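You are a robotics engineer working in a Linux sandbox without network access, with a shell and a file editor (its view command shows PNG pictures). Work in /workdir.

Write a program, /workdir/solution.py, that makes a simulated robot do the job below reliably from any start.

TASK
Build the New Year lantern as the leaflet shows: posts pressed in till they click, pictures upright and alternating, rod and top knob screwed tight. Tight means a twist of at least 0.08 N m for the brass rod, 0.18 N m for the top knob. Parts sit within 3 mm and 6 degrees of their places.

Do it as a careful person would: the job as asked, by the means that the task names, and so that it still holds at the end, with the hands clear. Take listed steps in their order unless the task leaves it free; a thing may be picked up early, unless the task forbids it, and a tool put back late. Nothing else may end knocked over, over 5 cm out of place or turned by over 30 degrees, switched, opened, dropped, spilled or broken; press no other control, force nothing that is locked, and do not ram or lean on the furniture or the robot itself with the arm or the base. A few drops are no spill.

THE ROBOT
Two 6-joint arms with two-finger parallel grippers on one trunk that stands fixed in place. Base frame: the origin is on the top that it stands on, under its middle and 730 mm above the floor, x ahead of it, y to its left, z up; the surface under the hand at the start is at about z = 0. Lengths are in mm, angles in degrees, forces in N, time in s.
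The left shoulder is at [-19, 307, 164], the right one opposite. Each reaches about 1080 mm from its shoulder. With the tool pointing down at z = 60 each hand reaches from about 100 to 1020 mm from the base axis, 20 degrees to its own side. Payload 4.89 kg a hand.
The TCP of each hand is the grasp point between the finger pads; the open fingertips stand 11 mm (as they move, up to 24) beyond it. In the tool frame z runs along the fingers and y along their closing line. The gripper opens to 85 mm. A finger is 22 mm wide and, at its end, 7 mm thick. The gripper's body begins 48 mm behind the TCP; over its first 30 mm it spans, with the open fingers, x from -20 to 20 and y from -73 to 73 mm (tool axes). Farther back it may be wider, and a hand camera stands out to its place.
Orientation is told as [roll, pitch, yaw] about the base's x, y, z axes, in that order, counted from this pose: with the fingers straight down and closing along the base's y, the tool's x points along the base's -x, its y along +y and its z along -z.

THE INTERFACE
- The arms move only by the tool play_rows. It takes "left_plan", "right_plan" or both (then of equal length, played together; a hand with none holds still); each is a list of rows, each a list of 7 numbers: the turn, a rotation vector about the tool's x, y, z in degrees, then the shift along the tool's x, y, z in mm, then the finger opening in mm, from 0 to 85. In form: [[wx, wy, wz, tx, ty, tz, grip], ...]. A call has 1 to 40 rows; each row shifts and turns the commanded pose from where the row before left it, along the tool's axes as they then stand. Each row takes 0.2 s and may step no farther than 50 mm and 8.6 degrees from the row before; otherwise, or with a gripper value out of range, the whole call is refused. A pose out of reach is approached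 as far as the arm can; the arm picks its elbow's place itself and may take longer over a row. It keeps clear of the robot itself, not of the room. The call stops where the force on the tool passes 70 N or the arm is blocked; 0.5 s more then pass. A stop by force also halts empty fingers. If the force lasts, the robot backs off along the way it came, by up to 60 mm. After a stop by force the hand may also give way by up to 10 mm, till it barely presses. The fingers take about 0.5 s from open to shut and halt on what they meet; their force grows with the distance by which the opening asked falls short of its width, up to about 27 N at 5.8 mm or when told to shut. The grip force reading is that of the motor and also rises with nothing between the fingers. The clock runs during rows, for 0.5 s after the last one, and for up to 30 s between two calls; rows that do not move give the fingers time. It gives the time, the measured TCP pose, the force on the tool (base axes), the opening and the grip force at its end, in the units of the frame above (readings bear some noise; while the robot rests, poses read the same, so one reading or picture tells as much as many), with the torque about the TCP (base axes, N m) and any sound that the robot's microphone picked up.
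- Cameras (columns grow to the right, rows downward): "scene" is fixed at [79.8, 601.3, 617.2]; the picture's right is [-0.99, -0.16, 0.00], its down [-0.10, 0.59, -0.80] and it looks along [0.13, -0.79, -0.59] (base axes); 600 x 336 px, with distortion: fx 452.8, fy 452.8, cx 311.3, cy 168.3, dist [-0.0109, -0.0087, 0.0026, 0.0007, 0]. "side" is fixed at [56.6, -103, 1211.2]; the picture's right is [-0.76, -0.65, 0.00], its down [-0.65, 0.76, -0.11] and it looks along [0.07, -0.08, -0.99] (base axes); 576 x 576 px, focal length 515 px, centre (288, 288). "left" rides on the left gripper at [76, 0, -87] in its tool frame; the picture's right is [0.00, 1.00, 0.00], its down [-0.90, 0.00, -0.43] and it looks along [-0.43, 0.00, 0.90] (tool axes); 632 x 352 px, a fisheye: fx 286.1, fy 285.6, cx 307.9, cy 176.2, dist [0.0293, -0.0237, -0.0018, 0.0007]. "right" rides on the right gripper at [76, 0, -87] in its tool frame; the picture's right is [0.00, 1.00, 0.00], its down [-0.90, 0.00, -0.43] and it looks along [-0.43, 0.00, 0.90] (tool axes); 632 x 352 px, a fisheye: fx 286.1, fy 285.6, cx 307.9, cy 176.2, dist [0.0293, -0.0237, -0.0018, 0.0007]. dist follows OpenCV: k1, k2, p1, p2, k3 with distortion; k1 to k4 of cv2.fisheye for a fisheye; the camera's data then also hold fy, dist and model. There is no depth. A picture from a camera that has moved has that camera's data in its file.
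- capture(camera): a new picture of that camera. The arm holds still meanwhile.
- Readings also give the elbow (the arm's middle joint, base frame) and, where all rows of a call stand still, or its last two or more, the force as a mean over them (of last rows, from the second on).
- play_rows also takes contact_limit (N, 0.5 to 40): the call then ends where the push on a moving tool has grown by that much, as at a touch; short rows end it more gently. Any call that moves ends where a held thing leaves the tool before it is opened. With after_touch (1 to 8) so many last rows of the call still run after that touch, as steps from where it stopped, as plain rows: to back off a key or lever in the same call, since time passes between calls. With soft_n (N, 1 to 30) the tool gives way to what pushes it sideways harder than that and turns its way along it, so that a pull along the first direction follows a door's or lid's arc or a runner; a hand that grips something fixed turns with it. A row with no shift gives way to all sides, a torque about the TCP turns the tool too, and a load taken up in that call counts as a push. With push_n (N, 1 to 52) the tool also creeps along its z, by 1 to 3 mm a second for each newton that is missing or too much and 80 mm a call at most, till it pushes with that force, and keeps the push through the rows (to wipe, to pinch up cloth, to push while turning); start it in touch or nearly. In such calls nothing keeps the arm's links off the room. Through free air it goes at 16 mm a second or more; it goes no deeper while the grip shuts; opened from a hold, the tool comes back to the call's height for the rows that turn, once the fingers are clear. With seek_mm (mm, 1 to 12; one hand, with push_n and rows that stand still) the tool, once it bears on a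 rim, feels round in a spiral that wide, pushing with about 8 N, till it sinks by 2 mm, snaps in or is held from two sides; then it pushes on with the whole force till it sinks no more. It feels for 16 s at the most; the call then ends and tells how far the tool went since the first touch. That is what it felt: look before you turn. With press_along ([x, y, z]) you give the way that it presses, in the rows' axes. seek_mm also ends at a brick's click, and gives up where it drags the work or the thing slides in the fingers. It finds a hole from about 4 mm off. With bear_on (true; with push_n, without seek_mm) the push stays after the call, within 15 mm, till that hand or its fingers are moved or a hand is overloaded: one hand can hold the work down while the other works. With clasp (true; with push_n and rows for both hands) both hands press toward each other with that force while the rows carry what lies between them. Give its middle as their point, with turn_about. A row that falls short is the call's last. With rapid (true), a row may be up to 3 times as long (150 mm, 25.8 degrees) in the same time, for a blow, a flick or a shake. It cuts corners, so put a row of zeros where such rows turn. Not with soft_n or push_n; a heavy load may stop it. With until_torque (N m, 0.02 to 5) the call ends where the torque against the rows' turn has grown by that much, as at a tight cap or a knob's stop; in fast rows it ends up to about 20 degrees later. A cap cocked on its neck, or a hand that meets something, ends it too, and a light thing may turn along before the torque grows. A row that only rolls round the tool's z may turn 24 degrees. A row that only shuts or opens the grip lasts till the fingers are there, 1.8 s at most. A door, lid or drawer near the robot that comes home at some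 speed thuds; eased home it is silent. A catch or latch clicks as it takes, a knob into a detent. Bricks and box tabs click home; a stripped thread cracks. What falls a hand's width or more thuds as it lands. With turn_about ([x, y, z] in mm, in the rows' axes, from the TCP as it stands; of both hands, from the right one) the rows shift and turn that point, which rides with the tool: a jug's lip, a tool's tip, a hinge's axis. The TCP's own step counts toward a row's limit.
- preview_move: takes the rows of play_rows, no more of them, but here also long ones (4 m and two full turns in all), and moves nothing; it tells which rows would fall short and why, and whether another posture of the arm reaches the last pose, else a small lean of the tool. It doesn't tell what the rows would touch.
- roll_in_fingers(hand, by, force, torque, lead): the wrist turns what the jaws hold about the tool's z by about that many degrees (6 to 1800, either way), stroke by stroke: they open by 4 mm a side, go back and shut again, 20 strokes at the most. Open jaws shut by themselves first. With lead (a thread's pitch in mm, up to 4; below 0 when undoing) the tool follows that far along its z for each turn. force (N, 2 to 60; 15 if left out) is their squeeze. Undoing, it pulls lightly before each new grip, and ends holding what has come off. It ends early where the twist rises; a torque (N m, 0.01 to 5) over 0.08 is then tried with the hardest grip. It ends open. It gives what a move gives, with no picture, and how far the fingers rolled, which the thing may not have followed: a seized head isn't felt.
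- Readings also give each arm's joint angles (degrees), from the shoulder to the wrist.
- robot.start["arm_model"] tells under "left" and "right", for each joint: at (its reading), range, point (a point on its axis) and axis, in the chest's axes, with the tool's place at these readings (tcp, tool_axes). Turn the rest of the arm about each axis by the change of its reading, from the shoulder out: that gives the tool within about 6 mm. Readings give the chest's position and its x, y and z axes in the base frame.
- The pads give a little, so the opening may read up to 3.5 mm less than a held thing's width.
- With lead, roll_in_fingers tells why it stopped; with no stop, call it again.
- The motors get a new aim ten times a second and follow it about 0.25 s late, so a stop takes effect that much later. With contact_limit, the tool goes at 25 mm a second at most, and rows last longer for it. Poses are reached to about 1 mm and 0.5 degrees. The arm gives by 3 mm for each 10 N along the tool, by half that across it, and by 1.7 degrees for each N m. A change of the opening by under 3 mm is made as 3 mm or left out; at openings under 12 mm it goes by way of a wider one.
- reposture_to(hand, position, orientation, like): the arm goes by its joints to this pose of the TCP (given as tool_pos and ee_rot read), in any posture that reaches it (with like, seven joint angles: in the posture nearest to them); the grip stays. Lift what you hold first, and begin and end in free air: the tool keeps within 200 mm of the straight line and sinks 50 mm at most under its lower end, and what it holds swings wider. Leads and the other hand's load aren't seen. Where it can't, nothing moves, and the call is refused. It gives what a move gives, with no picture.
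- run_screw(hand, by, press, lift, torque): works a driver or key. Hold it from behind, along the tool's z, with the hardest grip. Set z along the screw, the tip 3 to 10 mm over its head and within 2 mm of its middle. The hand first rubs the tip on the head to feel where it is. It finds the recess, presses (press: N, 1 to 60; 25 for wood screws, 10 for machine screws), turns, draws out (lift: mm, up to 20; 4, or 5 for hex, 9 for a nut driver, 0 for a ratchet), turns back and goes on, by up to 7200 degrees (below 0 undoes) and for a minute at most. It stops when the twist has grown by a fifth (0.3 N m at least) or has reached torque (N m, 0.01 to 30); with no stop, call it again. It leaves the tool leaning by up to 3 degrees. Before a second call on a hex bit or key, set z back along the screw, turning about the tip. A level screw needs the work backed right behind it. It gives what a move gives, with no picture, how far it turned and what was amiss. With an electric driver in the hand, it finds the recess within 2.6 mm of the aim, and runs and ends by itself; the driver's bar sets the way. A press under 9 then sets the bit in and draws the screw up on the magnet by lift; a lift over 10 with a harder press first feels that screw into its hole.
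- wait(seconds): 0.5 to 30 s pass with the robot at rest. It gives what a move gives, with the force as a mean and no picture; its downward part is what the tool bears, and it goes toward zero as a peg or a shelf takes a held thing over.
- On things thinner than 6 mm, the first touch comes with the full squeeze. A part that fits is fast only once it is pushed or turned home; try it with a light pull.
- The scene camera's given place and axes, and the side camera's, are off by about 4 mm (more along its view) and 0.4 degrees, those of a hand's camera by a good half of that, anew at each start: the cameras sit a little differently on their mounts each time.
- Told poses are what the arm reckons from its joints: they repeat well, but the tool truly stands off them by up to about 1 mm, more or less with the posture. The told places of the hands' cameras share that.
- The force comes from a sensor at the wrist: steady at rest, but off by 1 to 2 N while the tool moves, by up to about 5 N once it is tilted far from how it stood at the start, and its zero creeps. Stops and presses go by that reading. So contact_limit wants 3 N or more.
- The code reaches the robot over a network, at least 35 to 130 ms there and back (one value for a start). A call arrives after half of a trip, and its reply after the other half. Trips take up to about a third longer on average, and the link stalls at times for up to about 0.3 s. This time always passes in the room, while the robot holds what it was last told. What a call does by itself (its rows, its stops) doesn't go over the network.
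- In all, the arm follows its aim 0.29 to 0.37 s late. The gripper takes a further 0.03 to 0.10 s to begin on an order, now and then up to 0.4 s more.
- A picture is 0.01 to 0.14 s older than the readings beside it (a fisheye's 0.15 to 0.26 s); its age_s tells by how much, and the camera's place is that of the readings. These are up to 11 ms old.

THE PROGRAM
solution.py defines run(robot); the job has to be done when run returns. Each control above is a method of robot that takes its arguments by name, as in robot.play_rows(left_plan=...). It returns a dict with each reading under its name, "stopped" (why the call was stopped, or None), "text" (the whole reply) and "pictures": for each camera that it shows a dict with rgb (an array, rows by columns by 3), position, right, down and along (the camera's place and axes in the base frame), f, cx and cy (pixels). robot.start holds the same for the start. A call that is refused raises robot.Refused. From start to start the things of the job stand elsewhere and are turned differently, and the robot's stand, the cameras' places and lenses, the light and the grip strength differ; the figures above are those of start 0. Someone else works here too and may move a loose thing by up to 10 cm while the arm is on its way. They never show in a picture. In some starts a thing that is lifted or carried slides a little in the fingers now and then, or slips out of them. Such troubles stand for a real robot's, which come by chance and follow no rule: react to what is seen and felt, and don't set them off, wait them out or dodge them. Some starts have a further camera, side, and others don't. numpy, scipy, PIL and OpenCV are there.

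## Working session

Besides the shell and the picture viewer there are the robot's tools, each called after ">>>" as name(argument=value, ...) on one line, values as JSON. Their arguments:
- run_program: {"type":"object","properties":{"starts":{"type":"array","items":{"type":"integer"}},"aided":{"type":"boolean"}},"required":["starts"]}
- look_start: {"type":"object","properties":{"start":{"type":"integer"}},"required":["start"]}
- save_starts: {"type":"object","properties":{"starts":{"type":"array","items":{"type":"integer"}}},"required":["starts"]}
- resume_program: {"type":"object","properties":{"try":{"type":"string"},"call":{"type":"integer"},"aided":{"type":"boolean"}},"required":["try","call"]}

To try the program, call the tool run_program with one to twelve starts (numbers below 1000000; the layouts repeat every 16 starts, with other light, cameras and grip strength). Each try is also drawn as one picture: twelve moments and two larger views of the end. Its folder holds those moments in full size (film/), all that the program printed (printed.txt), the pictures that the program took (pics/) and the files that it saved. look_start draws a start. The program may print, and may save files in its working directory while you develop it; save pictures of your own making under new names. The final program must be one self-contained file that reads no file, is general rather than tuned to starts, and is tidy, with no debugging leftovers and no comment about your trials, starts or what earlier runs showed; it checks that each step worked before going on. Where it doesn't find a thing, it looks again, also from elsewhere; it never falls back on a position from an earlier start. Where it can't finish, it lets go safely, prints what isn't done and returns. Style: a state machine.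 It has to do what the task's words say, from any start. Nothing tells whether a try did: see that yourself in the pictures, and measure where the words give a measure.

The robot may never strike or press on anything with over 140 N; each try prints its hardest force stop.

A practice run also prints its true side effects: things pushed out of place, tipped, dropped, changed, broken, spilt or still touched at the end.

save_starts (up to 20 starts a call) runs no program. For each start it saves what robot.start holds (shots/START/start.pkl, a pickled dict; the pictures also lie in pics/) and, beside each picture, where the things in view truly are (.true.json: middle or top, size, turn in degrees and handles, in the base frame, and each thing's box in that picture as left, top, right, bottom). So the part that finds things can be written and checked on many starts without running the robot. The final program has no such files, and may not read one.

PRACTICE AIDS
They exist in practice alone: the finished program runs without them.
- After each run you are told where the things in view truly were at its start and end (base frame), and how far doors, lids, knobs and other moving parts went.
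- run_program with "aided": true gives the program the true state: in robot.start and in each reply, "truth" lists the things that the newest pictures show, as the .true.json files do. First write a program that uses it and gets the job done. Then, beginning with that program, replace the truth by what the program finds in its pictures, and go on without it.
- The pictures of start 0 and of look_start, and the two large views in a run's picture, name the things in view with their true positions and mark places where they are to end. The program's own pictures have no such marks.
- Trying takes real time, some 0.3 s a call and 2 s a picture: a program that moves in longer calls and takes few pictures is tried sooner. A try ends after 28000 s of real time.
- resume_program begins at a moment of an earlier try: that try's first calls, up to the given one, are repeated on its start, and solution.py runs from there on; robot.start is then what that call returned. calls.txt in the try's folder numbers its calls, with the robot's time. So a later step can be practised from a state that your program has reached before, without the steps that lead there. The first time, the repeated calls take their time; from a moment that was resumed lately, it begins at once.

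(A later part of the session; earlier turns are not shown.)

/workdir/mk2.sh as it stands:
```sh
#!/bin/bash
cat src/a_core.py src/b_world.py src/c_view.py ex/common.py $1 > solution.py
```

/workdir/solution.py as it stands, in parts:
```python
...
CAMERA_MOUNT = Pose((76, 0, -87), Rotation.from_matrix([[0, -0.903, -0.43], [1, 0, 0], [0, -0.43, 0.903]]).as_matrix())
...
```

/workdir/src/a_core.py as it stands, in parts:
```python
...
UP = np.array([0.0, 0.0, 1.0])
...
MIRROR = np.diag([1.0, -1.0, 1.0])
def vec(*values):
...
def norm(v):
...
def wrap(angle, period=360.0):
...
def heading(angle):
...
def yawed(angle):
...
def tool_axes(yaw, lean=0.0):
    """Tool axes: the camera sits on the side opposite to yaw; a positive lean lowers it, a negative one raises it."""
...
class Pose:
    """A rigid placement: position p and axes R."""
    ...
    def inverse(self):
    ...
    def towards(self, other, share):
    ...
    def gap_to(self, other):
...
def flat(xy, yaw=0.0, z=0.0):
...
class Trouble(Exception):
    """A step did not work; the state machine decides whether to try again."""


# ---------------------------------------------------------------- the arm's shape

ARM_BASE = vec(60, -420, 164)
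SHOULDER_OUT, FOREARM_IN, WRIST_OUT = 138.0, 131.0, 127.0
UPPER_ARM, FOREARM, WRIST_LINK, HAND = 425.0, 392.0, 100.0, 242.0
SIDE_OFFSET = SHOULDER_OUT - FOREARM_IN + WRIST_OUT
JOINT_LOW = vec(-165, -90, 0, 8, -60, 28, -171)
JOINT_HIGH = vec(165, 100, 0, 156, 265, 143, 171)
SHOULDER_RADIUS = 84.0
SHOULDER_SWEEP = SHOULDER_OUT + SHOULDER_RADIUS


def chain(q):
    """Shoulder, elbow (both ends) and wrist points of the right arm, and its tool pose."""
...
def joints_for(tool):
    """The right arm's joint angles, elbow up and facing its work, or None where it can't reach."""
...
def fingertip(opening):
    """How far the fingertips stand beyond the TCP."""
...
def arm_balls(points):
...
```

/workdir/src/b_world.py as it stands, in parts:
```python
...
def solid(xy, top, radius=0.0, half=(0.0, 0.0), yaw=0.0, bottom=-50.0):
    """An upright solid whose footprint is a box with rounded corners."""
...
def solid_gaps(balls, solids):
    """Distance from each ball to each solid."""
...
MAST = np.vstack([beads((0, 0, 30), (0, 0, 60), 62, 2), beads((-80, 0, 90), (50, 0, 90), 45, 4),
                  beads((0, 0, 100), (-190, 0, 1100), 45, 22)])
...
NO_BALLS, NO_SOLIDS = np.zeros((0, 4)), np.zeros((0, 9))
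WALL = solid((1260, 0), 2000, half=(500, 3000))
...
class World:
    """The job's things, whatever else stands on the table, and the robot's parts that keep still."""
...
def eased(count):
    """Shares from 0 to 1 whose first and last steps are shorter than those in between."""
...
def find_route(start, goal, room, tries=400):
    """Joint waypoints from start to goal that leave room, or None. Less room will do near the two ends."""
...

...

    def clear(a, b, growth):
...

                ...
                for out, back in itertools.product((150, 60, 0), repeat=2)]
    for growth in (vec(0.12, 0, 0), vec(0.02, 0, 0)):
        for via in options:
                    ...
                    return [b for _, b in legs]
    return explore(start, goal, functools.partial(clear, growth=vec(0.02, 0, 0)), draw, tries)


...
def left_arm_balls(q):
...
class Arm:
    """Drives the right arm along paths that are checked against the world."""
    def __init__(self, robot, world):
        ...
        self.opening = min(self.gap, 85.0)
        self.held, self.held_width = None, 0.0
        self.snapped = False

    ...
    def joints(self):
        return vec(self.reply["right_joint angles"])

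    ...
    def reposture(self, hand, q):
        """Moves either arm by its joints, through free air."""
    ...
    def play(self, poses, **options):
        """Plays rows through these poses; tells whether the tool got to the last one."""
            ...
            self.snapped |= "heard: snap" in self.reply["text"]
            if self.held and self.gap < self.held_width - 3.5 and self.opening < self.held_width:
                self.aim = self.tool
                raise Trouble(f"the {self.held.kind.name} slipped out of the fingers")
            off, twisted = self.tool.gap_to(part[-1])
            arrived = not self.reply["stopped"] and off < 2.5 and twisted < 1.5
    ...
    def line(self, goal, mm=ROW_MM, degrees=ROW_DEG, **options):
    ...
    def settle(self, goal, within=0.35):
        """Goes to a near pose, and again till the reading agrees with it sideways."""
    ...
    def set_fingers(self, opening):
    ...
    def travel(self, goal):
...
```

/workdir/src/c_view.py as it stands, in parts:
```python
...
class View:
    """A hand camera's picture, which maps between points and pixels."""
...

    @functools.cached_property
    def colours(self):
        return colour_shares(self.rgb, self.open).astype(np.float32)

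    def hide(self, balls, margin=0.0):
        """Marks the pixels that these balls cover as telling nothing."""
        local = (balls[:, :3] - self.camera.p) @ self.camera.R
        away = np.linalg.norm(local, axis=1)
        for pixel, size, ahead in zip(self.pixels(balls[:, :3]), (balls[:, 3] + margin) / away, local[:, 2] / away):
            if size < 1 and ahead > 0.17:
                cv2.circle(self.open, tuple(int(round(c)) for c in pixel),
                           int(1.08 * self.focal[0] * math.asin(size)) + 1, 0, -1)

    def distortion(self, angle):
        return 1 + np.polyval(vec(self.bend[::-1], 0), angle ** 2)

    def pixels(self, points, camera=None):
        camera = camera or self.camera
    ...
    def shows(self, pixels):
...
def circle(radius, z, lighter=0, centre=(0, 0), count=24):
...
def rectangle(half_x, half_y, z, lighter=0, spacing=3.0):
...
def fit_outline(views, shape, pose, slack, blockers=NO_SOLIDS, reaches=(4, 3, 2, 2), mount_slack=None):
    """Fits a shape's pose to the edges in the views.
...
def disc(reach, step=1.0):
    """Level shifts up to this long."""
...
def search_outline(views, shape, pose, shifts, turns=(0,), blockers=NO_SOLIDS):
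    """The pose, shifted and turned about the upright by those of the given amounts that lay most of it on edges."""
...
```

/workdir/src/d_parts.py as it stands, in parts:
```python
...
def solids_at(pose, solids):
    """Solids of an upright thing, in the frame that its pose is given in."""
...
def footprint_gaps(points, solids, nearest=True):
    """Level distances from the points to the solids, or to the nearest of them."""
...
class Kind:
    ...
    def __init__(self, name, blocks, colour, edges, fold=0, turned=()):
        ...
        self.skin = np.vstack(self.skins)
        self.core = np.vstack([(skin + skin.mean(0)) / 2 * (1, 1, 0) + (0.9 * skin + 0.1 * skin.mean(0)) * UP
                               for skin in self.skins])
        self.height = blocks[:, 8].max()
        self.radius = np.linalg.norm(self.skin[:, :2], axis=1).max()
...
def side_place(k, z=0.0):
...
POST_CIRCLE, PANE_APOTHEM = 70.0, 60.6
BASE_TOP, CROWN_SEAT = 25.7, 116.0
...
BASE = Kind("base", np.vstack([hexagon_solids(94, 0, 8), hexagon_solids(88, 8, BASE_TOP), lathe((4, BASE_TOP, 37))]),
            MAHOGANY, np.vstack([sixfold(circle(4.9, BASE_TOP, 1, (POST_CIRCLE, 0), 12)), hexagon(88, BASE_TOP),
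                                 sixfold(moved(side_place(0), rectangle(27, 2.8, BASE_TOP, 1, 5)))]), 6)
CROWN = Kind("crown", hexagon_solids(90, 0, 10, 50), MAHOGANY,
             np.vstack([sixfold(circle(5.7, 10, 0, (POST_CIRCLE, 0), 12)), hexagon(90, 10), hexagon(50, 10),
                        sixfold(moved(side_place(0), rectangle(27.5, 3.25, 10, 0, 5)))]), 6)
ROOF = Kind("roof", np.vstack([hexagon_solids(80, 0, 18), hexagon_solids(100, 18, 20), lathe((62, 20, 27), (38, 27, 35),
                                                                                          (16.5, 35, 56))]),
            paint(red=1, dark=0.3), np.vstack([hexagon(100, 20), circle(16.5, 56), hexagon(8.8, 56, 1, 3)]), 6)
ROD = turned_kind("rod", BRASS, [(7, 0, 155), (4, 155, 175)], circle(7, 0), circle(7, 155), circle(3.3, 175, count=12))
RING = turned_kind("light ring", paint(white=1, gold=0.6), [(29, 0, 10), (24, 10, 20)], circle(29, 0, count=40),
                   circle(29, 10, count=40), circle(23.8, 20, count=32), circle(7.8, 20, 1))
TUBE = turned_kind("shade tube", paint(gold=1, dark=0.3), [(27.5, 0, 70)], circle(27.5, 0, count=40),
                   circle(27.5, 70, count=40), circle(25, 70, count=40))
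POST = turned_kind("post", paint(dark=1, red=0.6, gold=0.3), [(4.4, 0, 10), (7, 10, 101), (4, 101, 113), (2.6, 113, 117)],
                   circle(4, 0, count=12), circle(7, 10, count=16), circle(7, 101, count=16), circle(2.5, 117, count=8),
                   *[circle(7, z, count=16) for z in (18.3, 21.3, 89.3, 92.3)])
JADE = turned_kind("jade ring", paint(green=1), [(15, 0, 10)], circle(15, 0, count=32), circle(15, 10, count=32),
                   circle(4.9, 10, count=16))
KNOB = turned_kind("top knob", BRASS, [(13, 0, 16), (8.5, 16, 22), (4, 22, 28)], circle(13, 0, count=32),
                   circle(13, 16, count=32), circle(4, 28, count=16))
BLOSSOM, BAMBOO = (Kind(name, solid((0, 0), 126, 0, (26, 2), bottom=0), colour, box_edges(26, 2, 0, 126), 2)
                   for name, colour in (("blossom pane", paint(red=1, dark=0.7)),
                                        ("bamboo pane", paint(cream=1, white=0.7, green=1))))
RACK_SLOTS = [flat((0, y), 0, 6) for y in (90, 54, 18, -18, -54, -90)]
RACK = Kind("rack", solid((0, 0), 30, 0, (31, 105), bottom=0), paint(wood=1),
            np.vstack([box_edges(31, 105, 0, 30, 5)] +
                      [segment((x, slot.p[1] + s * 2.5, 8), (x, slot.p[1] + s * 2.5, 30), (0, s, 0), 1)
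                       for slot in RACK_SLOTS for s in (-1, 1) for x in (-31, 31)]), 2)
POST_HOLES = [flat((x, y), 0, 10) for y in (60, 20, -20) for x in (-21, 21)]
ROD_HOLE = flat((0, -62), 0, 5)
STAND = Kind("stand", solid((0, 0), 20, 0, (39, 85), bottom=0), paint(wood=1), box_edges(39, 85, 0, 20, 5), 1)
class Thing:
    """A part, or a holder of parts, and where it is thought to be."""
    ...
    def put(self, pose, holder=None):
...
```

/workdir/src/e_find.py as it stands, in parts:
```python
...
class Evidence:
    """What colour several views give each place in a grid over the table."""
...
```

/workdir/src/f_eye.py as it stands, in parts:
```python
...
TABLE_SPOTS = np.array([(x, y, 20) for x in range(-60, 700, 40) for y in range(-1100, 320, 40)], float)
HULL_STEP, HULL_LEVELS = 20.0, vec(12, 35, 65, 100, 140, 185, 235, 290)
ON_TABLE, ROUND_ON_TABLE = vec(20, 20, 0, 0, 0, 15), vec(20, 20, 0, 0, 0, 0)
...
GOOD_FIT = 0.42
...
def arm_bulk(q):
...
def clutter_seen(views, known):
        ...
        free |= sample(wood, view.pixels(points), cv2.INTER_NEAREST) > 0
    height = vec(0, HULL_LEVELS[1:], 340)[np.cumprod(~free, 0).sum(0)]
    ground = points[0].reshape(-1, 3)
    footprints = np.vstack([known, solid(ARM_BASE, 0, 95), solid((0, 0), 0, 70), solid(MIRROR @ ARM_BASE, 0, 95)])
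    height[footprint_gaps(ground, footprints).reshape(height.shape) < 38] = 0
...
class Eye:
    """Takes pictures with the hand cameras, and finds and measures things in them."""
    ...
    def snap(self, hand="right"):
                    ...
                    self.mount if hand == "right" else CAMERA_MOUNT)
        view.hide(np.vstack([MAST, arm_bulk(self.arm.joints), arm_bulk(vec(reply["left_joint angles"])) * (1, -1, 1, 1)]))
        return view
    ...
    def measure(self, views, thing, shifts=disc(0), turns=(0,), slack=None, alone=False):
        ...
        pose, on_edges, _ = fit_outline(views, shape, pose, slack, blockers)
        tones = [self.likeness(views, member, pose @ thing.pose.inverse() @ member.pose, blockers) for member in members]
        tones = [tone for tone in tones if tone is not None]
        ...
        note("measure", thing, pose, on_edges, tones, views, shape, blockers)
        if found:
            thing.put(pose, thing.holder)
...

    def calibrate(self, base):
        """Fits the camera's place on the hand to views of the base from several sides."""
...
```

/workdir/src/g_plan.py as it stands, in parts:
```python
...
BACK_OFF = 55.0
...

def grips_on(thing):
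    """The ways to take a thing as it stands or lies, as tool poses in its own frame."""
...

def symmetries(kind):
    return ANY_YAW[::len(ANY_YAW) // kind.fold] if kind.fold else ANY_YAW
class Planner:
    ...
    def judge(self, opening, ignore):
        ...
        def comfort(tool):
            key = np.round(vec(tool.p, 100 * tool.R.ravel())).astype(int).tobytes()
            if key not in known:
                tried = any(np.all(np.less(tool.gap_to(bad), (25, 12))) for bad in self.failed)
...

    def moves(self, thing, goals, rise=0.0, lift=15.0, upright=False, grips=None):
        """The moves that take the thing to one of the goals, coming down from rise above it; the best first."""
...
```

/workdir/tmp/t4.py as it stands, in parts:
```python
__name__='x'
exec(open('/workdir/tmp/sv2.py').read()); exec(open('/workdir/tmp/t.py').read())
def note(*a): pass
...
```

View /workdir/tmp/a.png

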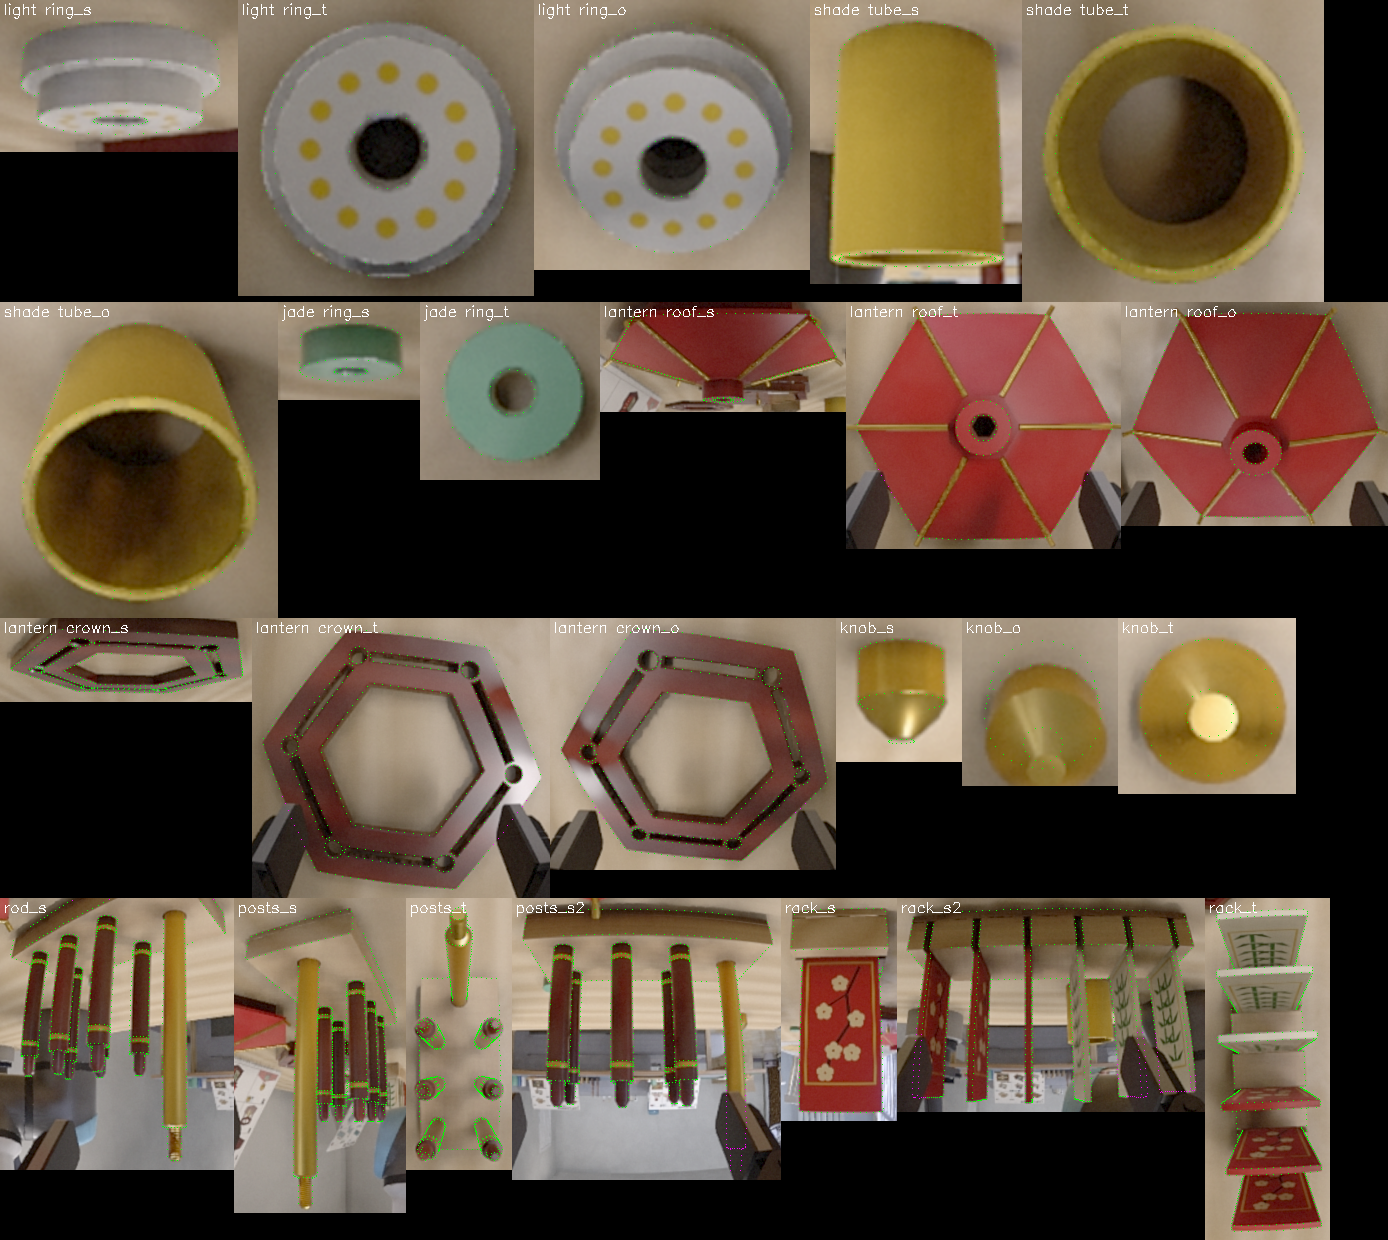

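```bash
cd /workdir; python3 - <<'E'
s=open('src/d_parts.py').read()
a=s.index('        self.core = '); b=s.index('        self.height =')
s=s[:a]+"        self.core = np.vstack([0.85 * skin + 0.15 * skin.mean(0) for skin in self.skins])\n"+s[b:]
open('src/d_parts.py','w').write(s)
s=open('src/b_world.py').read()
s=s.replace('''            if self.held and self.gap < self.held_width - 3.5 and self.opening < self.held_width:
                self.aim = self.tool
                raise Trouble(f"the {self.held.kind.name} slipped out of the fingers")
''','''            note("play", self)
            if self.held and (self.gap < self.least_gap or "left the tool" in (self.reply["stopped"] or "")):
                self.aim = self.tool
                raise Slipped(f"the {self.held.kind.name} slipped out of the fingers")
''')
s=s.replace("self.held, self.held_width = None, 0.0","self.held, self.least_gap = None, 0.0")
s=s.replace("(vec(0.12, 0, 0), vec(0.02, 0, 0))","(vec(0.12, 0, 0), 0.0)").replace("growth=vec(0.02, 0, 0)","growth=0.0")
open('src/b_world.py','w').write(s)
s=open('src/a_core.py').read()
s=s.replace('''whether to try again."""
''','''whether to try again."""


class Slipped(Trouble):
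    """The held thing is no longer between the fingers."""


class Missing(Trouble):
    """A thing is not where it was thought to be."""

    def __init__(self, thing):
        super().__init__(f"the {thing.kind.name} is not where it was")
        self.thing = thing
''')
open('src/a_core.py','w').write(s)
s=open('src/f_eye.py').read()
a=s.index('        tones = [self.likeness'); b=s.index('        if found:')
s=s[:a]+'''        tone = self.likeness(views, thing, pose, blockers) if len(members) == 1 else None
        found = on_edges > GOOD_FIT and (tone is None or tone > 0.4)
        note("measure", thing, pose, on_edges, tone, views, shape, found)
'''+s[b:]
s=s.replace("vec(0, HULL_LEVELS[1:], 340)[","vec(0, HULL_LEVELS + 15)[")
s=s.replace("solid(ARM_BASE, 0, 95), solid((0, 0), 0, 70), solid(MIRROR @ ARM_BASE, 0, 95)","solid(ARM_BASE, 0, SHOULDER_SWEEP), solid((0, 0), 0, 70)")
open('src/f_eye.py','w').write(s)
E
cat > src/h_hand.py <<'E'


# ---------------------------------------------------------------- handling the parts

NUDGES = [0 * UP] + [reach * heading(angle + 40 * reach) for reach in (0.7, 1.4, 2.1) for angle in (0, 180, 60, 240, 120, 300)]
SLIDES = np.linspace(3 * UP, -22 * UP, 26)
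HOVER = 24.0


class Hand:
    """Takes, fits, presses and screws the parts."""

    def __init__(self, arm, eye, planner):
        self.arm, self.eye, self.planner, self.world = arm, eye, planner, arm.world

    def approach(self, thing, grip, way_in):
        """Brings the open fingers near the thing and measures it from there."""
        arm = self.arm
        arm.opening = grip.opening
        self.go(thing.pose @ grip.tool + BACK_OFF * way_in)
        view = [self.eye.snap()]
        if thing.holder is not None:
            if not self.eye.measure(view, thing.holder, disc(12, 1.5), (-4, -2, 0, 2, 4)):
                raise Missing(thing.holder)
            found = self.eye.measure(view, thing, np.linspace(-7, 7, 15)[:, None] * thing.pose.R[:, 0] * bool(thing.kind.fold),
                                     slack=vec(3, 0.7, 0, 0.7, 0.2, 0.5) if thing.kind.fold else vec(0.6, 0.6, 0, 0.6, 0.6, 0))
        else:
            found = self.eye.measure(view, thing, disc(16, 1.25), range(-6, 7, 2) if thing.kind.fold else (0,))
        if not found:
            raise Missing(thing)

    def go(self, tool):
        try:
            self.arm.travel(tool)
        except Slipped:
            raise
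        except Trouble:
            self.planner.failed.append(tool)
            raise

    def grasp(self, thing, grip, way_in):
        """Closes the fingers on a thing that has just been measured."""
        arm, tool = self.arm, thing.pose @ grip.tool
        arm.line(tool + (BACK_OFF - 8) * way_in, 15)
        if not arm.line(tool, 5, contact_limit=5):
            arm.shift(BACK_OFF / 2 * way_in, 10)
            self.planner.failed.append(tool + 5 * UP)
            raise Missing(thing)
        arm.set_fingers(grip.width - 3.5 if thing.kind is TUBE else 0)
        note("grasp", thing, grip, arm)
        if not max(0.6, grip.width - 5) < arm.gap < grip.width + 3:
            arm.set_fingers(grip.opening)
            arm.shift(BACK_OFF * way_in, 15)
            raise Missing(thing)
        seat = grip.tool.inverse()
        seat.p[::2] = (arm.tool.inverse() @ thing.pose).p[::2]
        thing.put(arm.tool @ seat, arm)
        arm.held, arm.least_gap = thing, arm.gap - min(3.0, 0.6 * arm.gap)

    def let_go(self, opening, pose=None, holder=None):
        thing, self.arm.held = self.arm.held, None
        thing.put(pose or thing.pose, holder)
        self.arm.set_fingers(opening)

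    def measure_held(self, view):
        """Finds how the held thing sits in the fingers."""
        thing = self.arm.held
        if not self.eye.measure([view], thing, SLIDES, slack=vec(1, 1, 3, 1.5, 1.5, 1.0 * bool(thing.kind.fold)), alone=True):
            raise Trouble(f"the {thing.kind.name} is not seen in the fingers")

    def tool_for(self, pose):
        """The tool pose that holds the held thing at this pose."""
        return pose @ self.arm.held.seat.inverse()

    def lower(self, tool, gates=(), limit=5.0, beyond=1.5):
        """Goes straight down to the tool pose, slowly past the gates; gives the height at which a touch stopped it."""
        heights, z = [], self.arm.aim.p[2] - tool.p[2]
        while z > -beyond:
            z = max(-beyond, z - np.clip(np.abs(z - vec(gates, 0)).min() - 4, 1.2, 4.8))
            heights.append(z)
        self.arm.play([tool + z * UP for z in heights], contact_limit=limit)
        note("lower", self.arm, tool)
        return self.arm.tool.p[2] - tool.p[2]

    def feel_in(self, tool, gates, beyond=1.5, within=2.5):
        """Lowers the held thing into its place, and feels round where it catches on a rim. Gives the tool pose there."""
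        caught, centre, tries = math.inf, tool, iter(NUDGES)
        while True:
            left = self.lower(tool, vec(gates, caught), beyond=beyond)
            if left < within:
                return tool
            if left < caught - 3:
                caught, centre, tries = left, tool, iter(NUDGES[1:])
            nudge = next(tries, None)
            if nudge is None:
                raise Trouble(f"the {self.arm.held.kind.name} does not go in")
            tool = centre + nudge
            self.arm.shift(2.5 * UP)
            self.arm.line(tool + (caught + 3) * UP)

    def press(self, top, force):
        """Presses straight down on a point with the shut fingertips; tells whether it snapped."""
        arm = self.arm
        merit = self.planner.judge(0, ())
        tools = [Pose(top + fingertip(0) * UP, tool_axes(yaw)) for yaw in range(0, 360, 15)]
        tool = max(tools, key=lambda tool: merit([tool + z * UP for z in (12, 30, 50)]) - tool.gap_to(arm.tool)[1] / 400)
        arm.opening, arm.snapped = 0.0, False
        self.go(tool + 30 * UP)
        arm.line(tool + 6 * UP, 10)
        self.lower(tool, limit=6, beyond=12)
        for push in (force * 0.5, force * 0.75, force):
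            if not arm.snapped:
                arm.play([arm.aim] * 8, push_n=push)
        arm.line(tool + 45 * UP, 15)
        return arm.snapped

    def screw(self, torque):
        """Turns what the fingers hold until it is this tight, and leaves the fingers open."""
        arm, thing = self.arm, self.arm.held
        thing.put(thing.pose)
        arm.held = None
        for _ in range(5):
            arm.reply = arm.robot.roll_in_fingers(hand="right", by=1080, force=15, torque=torque, lead=1.25)
            arm.aim, arm.opening = arm.tool, min(arm.gap, 85.0)
            note("screw", arm)
            if "torque asked for" in (arm.reply["stopped"] or ""):
                return
        raise Trouble(f"the {thing.kind.name} does not come tight")
E
cat > src/k_job.py <<'E'


# ---------------------------------------------------------------- the job

# Where a part goes: its seats in the base's frame, the height at which it first meets the lantern, the heights at
# which it has to pass a tight opening, the height that it arrives at, and how far above its seat the fingers stop.
Step = collections.namedtuple("Step", "kind seats entry gates arrival short")
ROD_TOP = BASE_TOP + 175
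ROOF_SEAT = CROWN_SEAT + 10
STEPS = ([Step(ROD, [flat((0, 0), 0, BASE_TOP)], 37, (), 70, 8.3),
          Step(RING, [flat((0, 0), 0, BASE_TOP)], ROD_TOP, (ROD_TOP, ROD_TOP - 20), ROD_TOP + 30, 0),
          Step(TUBE, [flat((0, 0), 0, BASE_TOP + 10)], ROD_TOP, (BASE_TOP + 20,), ROD_TOP + 30, 0)] +
         [Step(POST, [flat(POST_CIRCLE * heading(60 * k), 0, BASE_TOP - 10) for k in range(6)], BASE_TOP, (BASE_TOP,), 160, 2)] * 6 +
         [Step(CROWN, [flat((0, 0), 0, CROWN_SEAT)], 132, (132, 128), ROD_TOP + 30, 0)] +
         [Step(BLOSSOM, [side_place(k, BASE_TOP - 12) for k in (0, 2, 4)], ROOF_SEAT, (ROOF_SEAT, BASE_TOP), 170, 8.7)] * 3 +
         [Step(BAMBOO, [side_place(k, BASE_TOP - 12) for k in (1, 3, 5)], ROOF_SEAT, (ROOF_SEAT, BASE_TOP), 170, 8.7)] * 3 +
         [Step(ROOF, [flat((0, 0), 0, ROOF_SEAT)], ROD_TOP, (ROD_TOP - 35, ROD_TOP - 55, 140), ROD_TOP + 30, 0),
          Step(JADE, [flat((0, 0), 0, ROOF_SEAT + 56)], ROD_TOP, (ROD_TOP,), ROD_TOP + 30, 0),
          Step(KNOB, [flat((0, 0), 0, ROOF_SEAT + 66)], ROD_TOP, (), ROD_TOP + 30, 5.7)])
TIGHT = {ROD: 0.11, KNOB: 0.23}
LIFTS = {ROD: 35.0, POST: 30.0, BLOSSOM: 42.0, BAMBOO: 42.0}
LEAST_SCORE = {ROOF: 0.42, CROWN: 0.5, BASE: 0.45, RACK: 0.24, STAND: 0.25, TUBE: 0.35, RING: 0.3, JADE: 0.2, KNOB: 0.38}


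class Job:
    """The state machine: each state does one piece of work and gives the next state."""

    def __init__(self, robot):
        self.world = World()
        self.arm = Arm(robot, self.world)
        self.eye = Eye(self.arm, self.world)
        self.planner = Planner(self.arm, self.world)
        self.hand = Hand(self.arm, self.eye, self.planner)
        self.loose = {kind: Thing(kind) for kind in LEAST_SCORE}
        self.base, self.rack, self.stand = (self.loose[kind] for kind in (BASE, RACK, STAND))
        self.world.things = (list(self.loose.values()) + [Thing(ROD, self.stand, ROD_HOLE)] +
                             [Thing(POST, self.stand, hole) for hole in POST_HOLES] +
                             [Thing(BLOSSOM if k < 3 else BAMBOO, self.rack, slot) for k, slot in enumerate(RACK_SLOTS)])
        self.table_edge = TABLE_LOW[1]
        self.rack_home = None
        self.built = []
        self.part = self.move = None

    # ---- finding the things

    def wake(self):
        """Raises both arms without swinging them, the left one looking about on its way out of the work."""
        arm = self.arm
        swing, roll = arm.joints[[0, 6]]
        if arm.joints[1] < -60:
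            for lift, bend in ((-55, 25), (-30, 15), (0, 20)):
                arm.reposture("right", vec(swing, lift, 0, bend, lift + bend, 90, roll))
            arm.reposture("right", vec(40, 0, 0, 20, 20, 90, 40))
        else:
            arm.shift(max(0, 400 - arm.tool.p[2]) * UP)
        swing, roll = vec(arm.reply["left_joint angles"])[[0, 6]]
        self.views = []
        for posture in ((0, 0, 70, 70, 90, roll), (0, 0, 70, 60, 100, 10), (-10, 0, 50, 15, 95, 10)):
            arm.reposture("left", vec(swing, posture))
            self.views.append(self.eye.snap("left"))
        arm.reposture("left", vec(swing, -20, 0, 40, 20, 90, 10))
        self.world.fixed = np.vstack([MAST, left_arm_balls(vec(arm.reply["left_joint angles"]))])
        return self.survey

    def survey(self):
        """Looks over the table; the shoulder only swings once the tall things near it are known."""
        seen, near = np.zeros(len(TABLE_SPOTS)), 1 + 2 * (np.linalg.norm(TABLE_SPOTS - ARM_BASE, axis=1) < 380)
        for _ in range(3):
            self.views += self.eye.look_round(4, seen, self.arm.joints[:1], near)
            self.take_stock(self.views)
            if self.rack.pose and self.stand.pose:
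                break
        else:
            raise Trouble("the rack and the stand were not both found")
        self.views += self.eye.look_round(5, seen, None, near)
        self.take_stock(self.views)
        return self.clear_rack

    def take_stock(self, views):
        """Finds every loose thing in the views, and what else stands on the table."""
        evidence, taken = Evidence(views), NO_SOLIDS
        for thing in self.loose.values():
            thing.put(None)
        for kind, thing in self.loose.items():
            riders = [(rider.kind, rider.seat) for rider in self.world.group(thing)[1:]]
            yaws = range(0, 360, 12) if riders else range(0, 60, 10) if kind.fold else (0,)
            pose, score = evidence.best(riders or [(kind, Pose())], yaws, taken)
            note("stock", thing, pose, score)
            if score > LEAST_SCORE[kind]:
                thing.put(pose)
                taken = np.vstack([taken, thing.solids()])
        for thing in self.loose.values():
            if thing.pose and thing.kind.fold:
                self.eye.settle_on(views, thing)
        self.world.clutter, self.table_edge = clutter_seen(views, self.world.known())

    # ---- making room

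    def shoulder_gap(self):
        """The room between the swinging shoulder and the panes."""
        return footprint_gaps(ARM_BASE[None], np.vstack([NO_SOLIDS] + [pane.solids() for pane in self.world.group(self.rack)[1:]]))[0] - SHOULDER_SWEEP

    def clear_rack(self):
        """Slides the rack out of the shoulder's way if it stands in it."""
        if self.shoulder_gap() < 3:
            start, goals = self.rack.pose, []
            for shift, angle in itertools.product(disc(260, 13), range(-48, 49, 12)):
                self.rack.put(Pose(start.p + shift, yawed(angle) @ start.R))
                if 10 < self.shoulder_gap() < 45:
                    goals.append((norm(shift) + 1.5 * abs(angle), self.rack.pose))
            self.rack.put(start)
            self.slide_rack([goal for _, goal in sorted(goals, key=lambda pair: pair[0])])
            return self.clear_rack
        return self.place_base

    def slide_rack(self, goals):
        grip, way_in, goal = self.planner.slide(self.rack, goals, self.table_edge)
        self.hand.approach(self.rack, grip, way_in)
        self.hand.grasp(self.rack, grip, way_in)
        self.rack_home = self.rack_home or self.rack.pose
        start = self.rack.pose
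        count = math.ceil(max(np.divide(start.gap_to(goal), (6, 2)))) + 3
        self.arm.play([start.towards(goal, share) @ self.rack.seat.inverse() for share in eased(count)], contact_limit=12)
        self.hand.let_go(grip.opening, flat(self.rack.pose.p, self.rack.pose.yaw))
        self.arm.shift(BACK_OFF * way_in, 15)
        if not self.eye.measure([self.eye.snap()], self.rack, disc(10, 1.5), range(-8, 9, 2)):
            raise Missing(self.rack)

    def free_spots(self, thing, margin):
        """Places on the table where the thing would have this much room, and the room that it has there."""
        spots = np.array([(x, y, 0) for x in range(0, 720, 12) for y in range(-1140, 400, 12)], float)
        spots = np.vstack([thing.pose.p * (1, 1, 0), spots])
        others = [self.world.solids(self.world.group(thing)), solid((0, 0), 0, 70), solid(ARM_BASE, 0, 100)]
        others += [self.rack.solids(self.rack_home)] if self.rack_home else []
        gaps = np.minimum(footprint_gaps(spots, np.vstack(others)), spots[:, 1] - self.table_edge - 30) - thing.kind.radius
        return spots[gaps > margin], gaps[gaps > margin]

    def rehearse(self):
        """The least merit among the best moves of all the steps, were the lantern built where the base now stands."""
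        kept, least = [(thing, thing.holder, thing.seat) for thing in self.world.things], 2.0
        for step in STEPS:
            part, moves = self.choose(step)
            note("rehearse", step, moves)
            if part.pose and not moves:
                moves = self.planner.placings(part, self.goals(step), *self.column(step))
            least = min(least, moves[0].merit if moves else -1.0 if part.pose else least)
            if least < 0:
                break
            part.put(moves[0].goal - step.short * UP if moves else self.base.pose @ step.seats[0], self.base)
        for thing, holder, seat in kept:
            thing.holder, thing.seat = holder, seat
        return least

    def choose_site(self):
        """A pose for the base at which every step can be done, and the move that takes it there (None: it stays)."""
        base, start = self.base, self.base.pose
        spots, gaps = self.free_spots(base, 4)
        away = np.linalg.norm((spots - ARM_BASE)[:, :2], axis=1)
        cost = (0.1 * np.linalg.norm(spots - start.p, axis=1) + 1.2 * np.maximum(0, 365 - away) +
                0.15 * np.maximum(0, away - 520) - 0.8 * np.minimum(gaps, 30) + np.maximum(0, 290 - np.linalg.norm(spots, axis=1)))
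        cost[np.linalg.norm(spots - start.p, axis=1) < 1] -= 45
        cost[(away < 305) | (away > 800)] = math.inf
        best = (0.0, None, None)
        for _ in range(6):
            if not len(cost) or cost.min() == math.inf or best[0] > 0.7:
                break
            spot = spots[cost.argmin()]
            cost[np.linalg.norm(spots - spot, axis=1) < 40] = math.inf
            stays = norm(spot - start.p) < 1
            moves = [None] if stays else self.planner.moves(base, [flat(spot, start.yaw + 60 * k) for k in range(6)], 35, 20)
            if moves:
                base.put(start if stays else moves[0].goal)
                best = max(best, (self.rehearse(), base.pose, moves[0]), key=lambda option: option[0])
                note("site", spot, best[0])
                base.put(start)
        if best[1] is None:
            raise Trouble("no place to build the lantern")
        return best[1:]

    def set_down(self, thing, move):
        """Takes a thing and stands it on the table at the move's goal."""
        hand = self.hand
        hand.approach(thing, move.grip, move.way_in)
        hand.grasp(thing, move.grip, move.way_in)
        self.arm.shift(LIFTS.get(thing.kind, 20.0) * UP, 10)
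        hand.go(hand.tool_for(move.goal) + 35 * UP)
        if thing.kind is not BASE:
            hand.measure_held(self.eye.snap())
        tool = hand.tool_for(move.goal)
        self.arm.line(tool + 25 * UP, 10)
        hand.lower(tool, (12,), limit=5 if thing.kind is BASE else 3.5, beyond=3)
        hand.let_go(move.grip.opening, flat(thing.pose.p, thing.pose.yaw))
        self.arm.shift(BACK_OFF * move.way_out, 12)

    def place_base(self):
        if not self.base.pose:
            raise Missing(self.base)
        site, move = self.choose_site()
        if move:
            self.set_down(self.base, move)
        return self.calibrate

    def calibrate(self):
        self.arm.opening = 85.0
        self.eye.calibrate(self.base)
        return self.next_step

    # ---- building

    @property
    def step(self):
        return STEPS[len(self.built)]

    def goals(self, step):
        """The poses at which the fingers may leave the step's part."""
        placed_parts = [thing.seat.p for thing in self.world.things if thing.holder is self.base and thing.kind is step.kind]
        return [self.base.pose @ seat @ turned + step.short * UP for seat in step.seats for turned in symmetries(step.kind)
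                if all(norm((seat.p - p)[:2]) > 20 for p in placed_parts)]

    @staticmethod
    def column(step):
        """How far the hand comes straight down, and whether it must stand upright."""
        return step.arrival - step.seats[0].p[2] - step.short, step.kind in TIGHT

    def choose(self, step):
        """The part that is best taken next for the step, and its moves."""
        parts = [thing for thing in self.world.things if thing.kind is step.kind and thing.holder is not self.base]
        rise, upright = self.column(step)
        best = (parts[0], [])
        for part in sorted((part for part in parts if part.pose), key=lambda part: -norm(part.pose.p - ARM_BASE)):
            moves = self.planner.moves(part, self.goals(step), rise, LIFTS.get(step.kind, 20.0), upright)
            if moves and (not best[1] or moves[0].merit > best[1][0].merit):
                best = (part, moves)
            if moves and moves[0].merit > 0.7:
                break
        return best

    def next_step(self):
        if len(self.built) == len(STEPS):
            return self.return_rack
        self.part, moves = self.choose(self.step)
        if not self.part.pose:
            raise Missing(self.part)
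        if not moves:
            return self.restand
        self.move = moves[0]
        note("move", self.part, self.move)
        return self.fetch

    def restand(self):
        """Stands the part where the hand can take it as its step needs."""
        part, start, step = self.part, (self.part.holder, self.part.seat), self.step
        spots, gaps = self.free_spots(part, 25)
        away = np.linalg.norm((spots - ARM_BASE)[:, :2], axis=1)
        cost = 0.2 * np.linalg.norm(spots - part.pose.p, axis=1) + 2 * np.maximum(0, 350 - away) - np.minimum(gaps, 70)
        for _ in range(8):
            spot = spots[cost.argmin()]
            cost[np.linalg.norm(spots - spot, axis=1) < 60] = math.inf
            part.put(flat(spot))
            rise, upright = self.column(step)
            onward = self.planner.moves(part, self.goals(step), rise, 20.0, upright)
            part.holder, part.seat = start
            moves = onward and self.planner.moves(part, [flat(spot) @ turned for turned in symmetries(part.kind)], 35,
                                                  LIFTS.get(part.kind, 20.0))
            if moves:
                note("move", part, moves[0])
                self.set_down(part, moves[0])
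                return self.next_step
        raise Trouble(f"no way to take the {part.kind.name}")

    def fetch(self):
        part, move = self.part, self.move
        self.hand.approach(part, move.grip, move.way_in)
        self.hand.grasp(part, move.grip, move.way_in)
        self.arm.shift(LIFTS.get(part.kind, 20.0) * UP, 10)
        self.seat = self.base.pose.inverse() @ move.goal
        return self.bring

    def measure_lantern(self, view):
        if not self.eye.measure([view], self.base, disc(6), (-3, -1.5, 0, 1.5, 3)):
            raise Missing(self.base)

    def bring(self):
        """Carries the part to just over its place and measures both from there."""
        arm, hand, step = self.arm, self.hand, self.step
        over = lambda z: hand.tool_for(self.base.pose @ self.seat) + (z - self.seat.p[2]) * UP
        hand.go(over(step.arrival))
        if step.arrival > step.entry + HOVER + 12 and not arm.line(over(step.entry + HOVER), 5, contact_limit=5):
            arm.line(over(step.arrival), 15)
            raise Missing(self.base)
        view = self.eye.snap()
        hand.measure_held(view)
        self.measure_lantern(view)
        arm.settle(over(step.entry + 5))
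        return self.fit

    def fit(self):
        """Lowers the part into its place and makes it fast."""
        arm, hand, step, part, move = self.arm, self.hand, self.step, self.part, self.move
        goal = self.base.pose @ self.seat
        arm.snapped = False
        tool = hand.feel_in(hand.tool_for(goal), vec(step.gates) - self.seat.p[2] if step.gates else (),
                            beyond=0 if part.kind.fold == 2 else 2.5)
        seated = goal - step.short * UP
        if part.kind in TIGHT:
            hand.screw(TIGHT[part.kind])
            part.put(seated, self.base)
        else:
            if part.kind is POST and not arm.snapped:
                hand.lower(tool, (), limit=13, beyond=8)
            hand.let_go(move.grip.opening, seated, self.base)
        arm.shift(BACK_OFF * move.way_out, 12)
        if part.kind is POST and not arm.snapped and not hand.press(seated((0, 0, POST.height + 2)), 48):
            raise Trouble("the post did not click")
        return self.check

    def check(self):
        """Looks whether the part sits as deep as it should."""
        part, seat = self.part, self.part.seat
        view = self.eye.snap()
        if not self.eye.measure([view], self.base, disc(5), range(-8, 9, 2)):
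            raise Missing(self.base)
        found = self.eye.measure([view], part, np.linspace(-3 * UP, 16 * UP, 20), slack=vec(0.5, 0.5, 3, 0.5, 0.5, 0), alone=True)
        proud = part.seat.p[2] - seat.p[2]
        note("check", part, found, proud)
        part.seat = seat
        self.built.append(part)
        return self.next_step

    def return_rack(self):
        home = self.rack_home
        if home and np.any(np.greater(self.rack.pose.gap_to(home), (25, 15))):
            self.slide_rack([home + shift for shift in sorted(disc(16, 8), key=norm)])
            return self.return_rack
        return self.finish

    def finish(self):
        self.arm.opening = 85.0
        self.eye.look_at(self.base.pose((0, 0, 100)), 400)
        return None


def run(robot):
    job = Job(robot)
    state = job.wake
    while state:
        note("state", job, state)
        state = state()
E
python3 - <<'E'
s=open('/workdir/src/f_eye.py').read()
s=s.replace('''    def calibrate(self''','''    def settle_on(self, views, thing):
        """Lays a roughly placed thing on its edges in several far views."""
        members = self.world.group(thing)
        shape, blockers = self.shape_of(members), self.world.known(members)
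        views = sorted((view for view in views if view.shows(view.pixels(thing.pose(thing.kind.skin))).mean() > 0.6),
                       key=lambda view: norm(view.camera.p - thing.pose.p))[:4]
        if views:
            pose = search_outline(views, shape, thing.pose, disc(18, 2), range(-10, 11, 2), blockers)
            thing.put(fit_outline(views, shape, pose, ON_TABLE, blockers, (3, 2))[0])

    def calibrate(self''')
open('/workdir/src/f_eye.py','w').write(s)
s=open('/workdir/src/g_plan.py').read()
a=s.index('    def moves(self')
s=s[:a]+'''    @staticmethod
    def way(tool, merit, up):
        """The merit of going straight up from the tool pose and of the better way to back off, and that way."""
        straight = [tool + z * UP for z in np.linspace(5, up, 2 + int(up / 45))]
        if merit(straight) < 0:
            return -1.0, UP
        return max(((merit(straight + [tool + along * s for s in (BACK_OFF / 2, BACK_OFF)]), along)
                    for along in (UP, -tool.R[:, 2])), key=lambda pair: pair[0])

    def placings(self, thing, goals, rise, upright, grips=None):
        """The moves that bring the thing, once held, down from rise above one of the goals; the best first."""
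        grips = upright_grips(thing.kind) if grips is None else grips
        judges = {opening: self.judge(opening, self.world.group(thing)) for opening in {grip.opening for grip in grips}}
        known, moves = {}, []
        for grip, goal in itertools.product(grips, goals):
            tool, merit = goal @ grip.tool, judges[grip.opening]
            key = (grip.opening, pose_key(tool))
            if key not in known:
                value, way_out = self.way(tool, merit, rise) if tool.R[2, 2] < -0.999 or not upright else (-1.0, UP)
                if upright and value >= 0:
                    value = min(value, merit([Pose(tool.p + 5 * UP, yawed(angle) @ tool.R) for angle in range(-100, 101, 20)]))
                known[key] = (value - abs(joints_for(tool + 5 * UP)[6]) / 1200, way_out) if value >= 0 else None
            if known[key]:
                moves.append(Move(grip, goal, UP, known[key][1], max(0.0, known[key][0])))
        return sorted(moves, key=lambda move: -move.merit)

    def moves(self, thing, goals, rise, lift, upright=False):
        """The moves that lift the thing and bring it down from rise above one of the goals; the best first."""
        grips, pose = grips_on(thing), thing.pose
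        judges = {opening: self.judge(opening, self.world.group(thing)) for opening in {grip.opening for grip in grips}}
        takings = {id(grip): self.way(pose @ grip.tool, judges[grip.opening], lift) for grip in grips}
        moves = []
        for move in self.placings(thing, goals, rise, upright, [grip for grip in grips if takings[id(grip)][0] >= 0]):
            taking, way_in = takings[id(move.grip)]
            merit = 0.7 * min(taking, move.merit) + 0.15 * (taking + move.merit)
            moves.append(move._replace(way_in=way_in, merit=merit * (1 - move.grip.cost)))
        return sorted(moves, key=lambda move: -move.merit)

    def slide(self, holder, goals, table_edge):
        """A grip, the way to it, and the first of the goals that the holder can be slid straight to with it."""
        start, group = holder.pose, self.world.group(holder)
        grips = upright_grips(holder.kind)
        taking, sliding = self.judge(grips[0].opening, [holder]), self.judge(grips[0].width, group)
        ways = [(*self.way(start @ grip.tool, taking, 6), grip) for grip in grips]
        room = self.world.room(grips[0].opening)
        ways = [way for way in sorted(ways, key=lambda way: -way[0]) if way[0] >= 0 and
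                find_route(self.arm.joints, joints_for(start @ way[2].tool + BACK_OFF * way[1]), room, tries=0) is not None]
        others = np.vstack([self.world.solids(group), solid((0, 0), 0, 62), solid(ARM_BASE, 0, 85)])
        least = min(6.0, footprint_gaps(start(holder.kind.skin), others).min() - 1)
        riders = [(rider.kind, rider.seat) for rider in group[1:]]

        def shoulder_clear(pose, tool):
            solids = np.vstack([solids_at(pose @ seat, kind.blocks) for kind, seat in riders] + [WALL])
            return solid_gaps(arm_balls(chain(joints_for(tool))[0]), solids).min() > 1

        for goal in goals:
            path = [start.towards(goal, share) for share in np.linspace(1, 0, 8, endpoint=False)]
            if goal.p[1] < table_edge + 120 or any(footprint_gaps(pose(holder.kind.skin), others).min() < least for pose in path):
                continue
            for _, way_in, grip in ways:
                tools = [pose @ grip.tool for pose in path]
                if sliding(tools + [tools[0] + BACK_OFF * way_in]) >= 0 and all(map(shoulder_clear, path, tools)):
                    return grip, way_in, goal
        raise Trouble(f"no way to slide the {holder.kind.name}")
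'''
s=s.replace('''            key = np.round(vec(tool.p, 100 * tool.R.ravel())).astype(int).tobytes()
''','''            key = pose_key(tool)
''')
a=s.index('def grips_on'); b=s.index('def symmetries')
s=s[:a]+'''@functools.cache
def upright_grips(kind):
    """The ways to take a part that stands upright, as tool poses in its own frame."""
    hold = HOLDS[kind]
    return [Grip(pinch(place, hold.low, hold.top, lean, hold.width), hold.width, hold.width + hold.spare, 0.04 * rank)
            for place in hold.places for rank, lean in enumerate(hold.leans)]


def grips_on(thing):
    return upright_grips(thing.kind) if thing.pose.tilt < 12 else []


def pose_key(pose):
    return np.rint(np.append(pose.p, 100 * pose.R) + 0.123).astype(int).tobytes()


'''+s[b:]
open('/workdir/src/g_plan.py','w').write(s)
E
cat > tmp/off.py <<'E'
__name__='x'
exec(open('/workdir/tmp/sv2.py').read())
import time
LOG=[]
def note(*a): LOG.append(a)
class FR:
    def __init__(s,st,P):
        s.start=pickle.load(open(f'/workdir/shots/{st}/start.pkl','rb')); p=P[-1]; s.start['right_joint angles']=list(p['q']); s.start['left_joint angles']=list(p['ql'])
def mkview(p):
    v=View(p,Pose(*p['tool']),85,CAMERA_MOUNT); v.hide(np.vstack([MAST,arm_bulk(p['q']),arm_bulk(p['ql'])*(1,-1,1,1)])); return v
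def truth(P):
    T={}
    for p in P:
        for t in p['truth']: T[(t['name'],tuple(t['centre']))]=t
    return list(T.values())
def stock(s,fresh=False):
    import os
    P=survey(s); job=Job(FR(s,P)); job.world.fixed=np.vstack([MAST,left_arm_balls(P[-1]['ql'])]); f=f'/workdir/tmp/stock{s}.pkl'
    if fresh or not os.path.exists(f):
        job.take_stock([mkview(p) for p in P]); pickle.dump(([(t.seat.p,t.seat.R) if t.seat else None for t in job.world.things],job.world.clutter,job.table_edge),open(f,'wb'))
    else:
        seats,job.world.clutter,job.table_edge=pickle.load(open(f,'rb'))
        for t,q in zip(job.world.things,seats): t.seat=q and Pose(*q)
    return job,P
def mapimg(job,label='',k=0.25,extra=()):
    im=np.full((220,400,3),255,np.uint8); px=lambda x,y:(int((420-y)*k),int((780-x)*k))
    def dr(sol,col,fill):
        for x,y,c,s_,hx,hy,r,lo,hi in sol:
            if r>0: cv2.circle(im,px(x,y),max(1,int(r*k)),col(hi),fill)
            else:
                pts=np.array([px(x+a*hx*c-b*hy*s_,y+a*hx*s_+b*hy*c) for a,b in ((1,1),(1,-1),(-1,-1),(-1,1))])
                cv2.fillPoly(im,[pts],col(hi)) if fill<0 else cv2.polylines(im,[pts],True,col(hi))
    dr(job.world.clutter,lambda h:(int(max(0,230-h*.7)),)*3,-1); dr(job.world.known(),lambda h:(0,0,200) if h>80 else (200,80,0),1)
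    for e in extra: dr(e,lambda h:(0,170,0),1)
    cv2.circle(im,px(60,-420),int(222*k),(0,160,255)); cv2.circle(im,px(60,-420),int(84*k),(0,160,255),-1); cv2.putText(im,label,(3,14),0,0.5,(0,0,255),2); cv2.rectangle(im,(0,0),(399,219),(0,0,0)); return im
E
cat > tmp/t5.py <<'E'
exec(open('/workdir/tmp/off.py').read())
for s in eval(sys.argv[1]):
    t0=time.time(); LOG.clear(); job,P=stock(s,True); T=truth(P); o=[]
    for kind,key in ((ROOF,'roof'),(CROWN,'crown'),(BASE,'base'),(ROD,'rod'),(BLOSSOM,'blossom')):
        c=np.mean([t['centre'] for t in T if key in t['name']],0); y=[t['yaw'] for t in T if key in t['name']][0]; th=[t for t in job.world.things if t.kind is kind]
        o.append(f"{key} {norm(np.mean([t.pose.p for t in th],0)[:2]-c[:2]):.0f}/{wrap(th[0].pose.yaw-y,60):.0f}" if th[0].pose else key+' none')
    print(s,f'{time.time()-t0:.0f}s',*o,'gap',round(job.shoulder_gap()),'edge',job.table_edge,'ncl',len(job.world.clutter),[t.kind.name for t in job.world.things if not t.pose],flush=True)
E
(python3 tmp/t5.py 'range(0,8)' > tmp/o1.txt 2>&1 & python3 tmp/t5.py 'range(8,16)' > tmp/o2.txt 2>&1; wait); cat tmp/o1.txt tmp/o2.txt
python3 - <<'E'
exec(open('/workdir/tmp/off.py').read())
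show([mapimg(stock(s)[0],str(s)) for s in range(16)],1600)
E
```

```text
0 13s roof 2/0 crown 3/-0 base 1/-0 rod 2/1 blossom 1/1 gap 238 edge -690.0 ncl 176 []
1 12s roof 2/0 crown 3/-1 base 4/-1 rod 3/-0 blossom 3/-0 gap -79 edge -870.0 ncl 220 []
2 12s roof 1/0 crown 1/1 base 2/0 rod 1/0 blossom 0/-0 gap 21 edge -990.0 ncl 237 []
3 13s roof 3/0 crown 4/-0 base 4/0 rod 2/-1 blossom 3/1 gap -2 edge -950.0 ncl 255 []
4 13s roof 2/-0 crown 2/0 base 3/-0 rod 1/0 blossom 3/-0 gap 23 edge -890.0 ncl 217 []
5 13s roof 2/-0 crown 2/0 base 0/-1 rod 1/-1 blossom 1/-0 gap -64 edge -1030.0 ncl 262 []
6 13s roof 1/-0 crown 2/-0 base 2/1 rod 2/-0 blossom 4/1 gap -49 edge -990.0 ncl 264 []
7 13s roof 3/-1 crown 2/1 base 5/0 rod 3/-0 blossom 2/0 gap 254 edge -690.0 ncl 151 []
8 13s roof 3/0 crown 4/-1 base 6/1 rod 6/1 blossom 3/1 gap -57 edge -890.0 ncl 229 []
9 12s roof 1/-0 crown 5/1 base 3/0 rod 2/0 blossom 1/-0 gap 45 edge -890.0 ncl 218 []
10 12s roof 11/0 crown 5/-1 base 6/-0 rod 9/0 blossom 8/-0 gap -104 edge -1150.0 ncl 291 []
11 13s roof 6/1 crown 2/-0 base 4/-0 rod 6/-1 blossom 3/-0 gap -114 edge -1090.0 ncl 263 []
12 13s roof 2/0 crown 1/-1 base 2/-0 rod 2/-0 blossom 1/1 gap -14 edge -930.0 ncl 252 []
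13 13s roof 3/-0 crown 2/-0 base 1/-0 rod 2/-0 blossom 2/0 gap -47 edge -970.0 ncl 255 []
14 13s roof 7/-0 crown 4/0 base 3/-0 rod 2/0 blossom 3/0 gap -41 edge -990.0 ncl 265 []
15 13s roof 6/-0 crown 4/-0 base 5/0 rod 7/0 blossom 4/0 gap -74 edge -990.0 ncl 251 []
```

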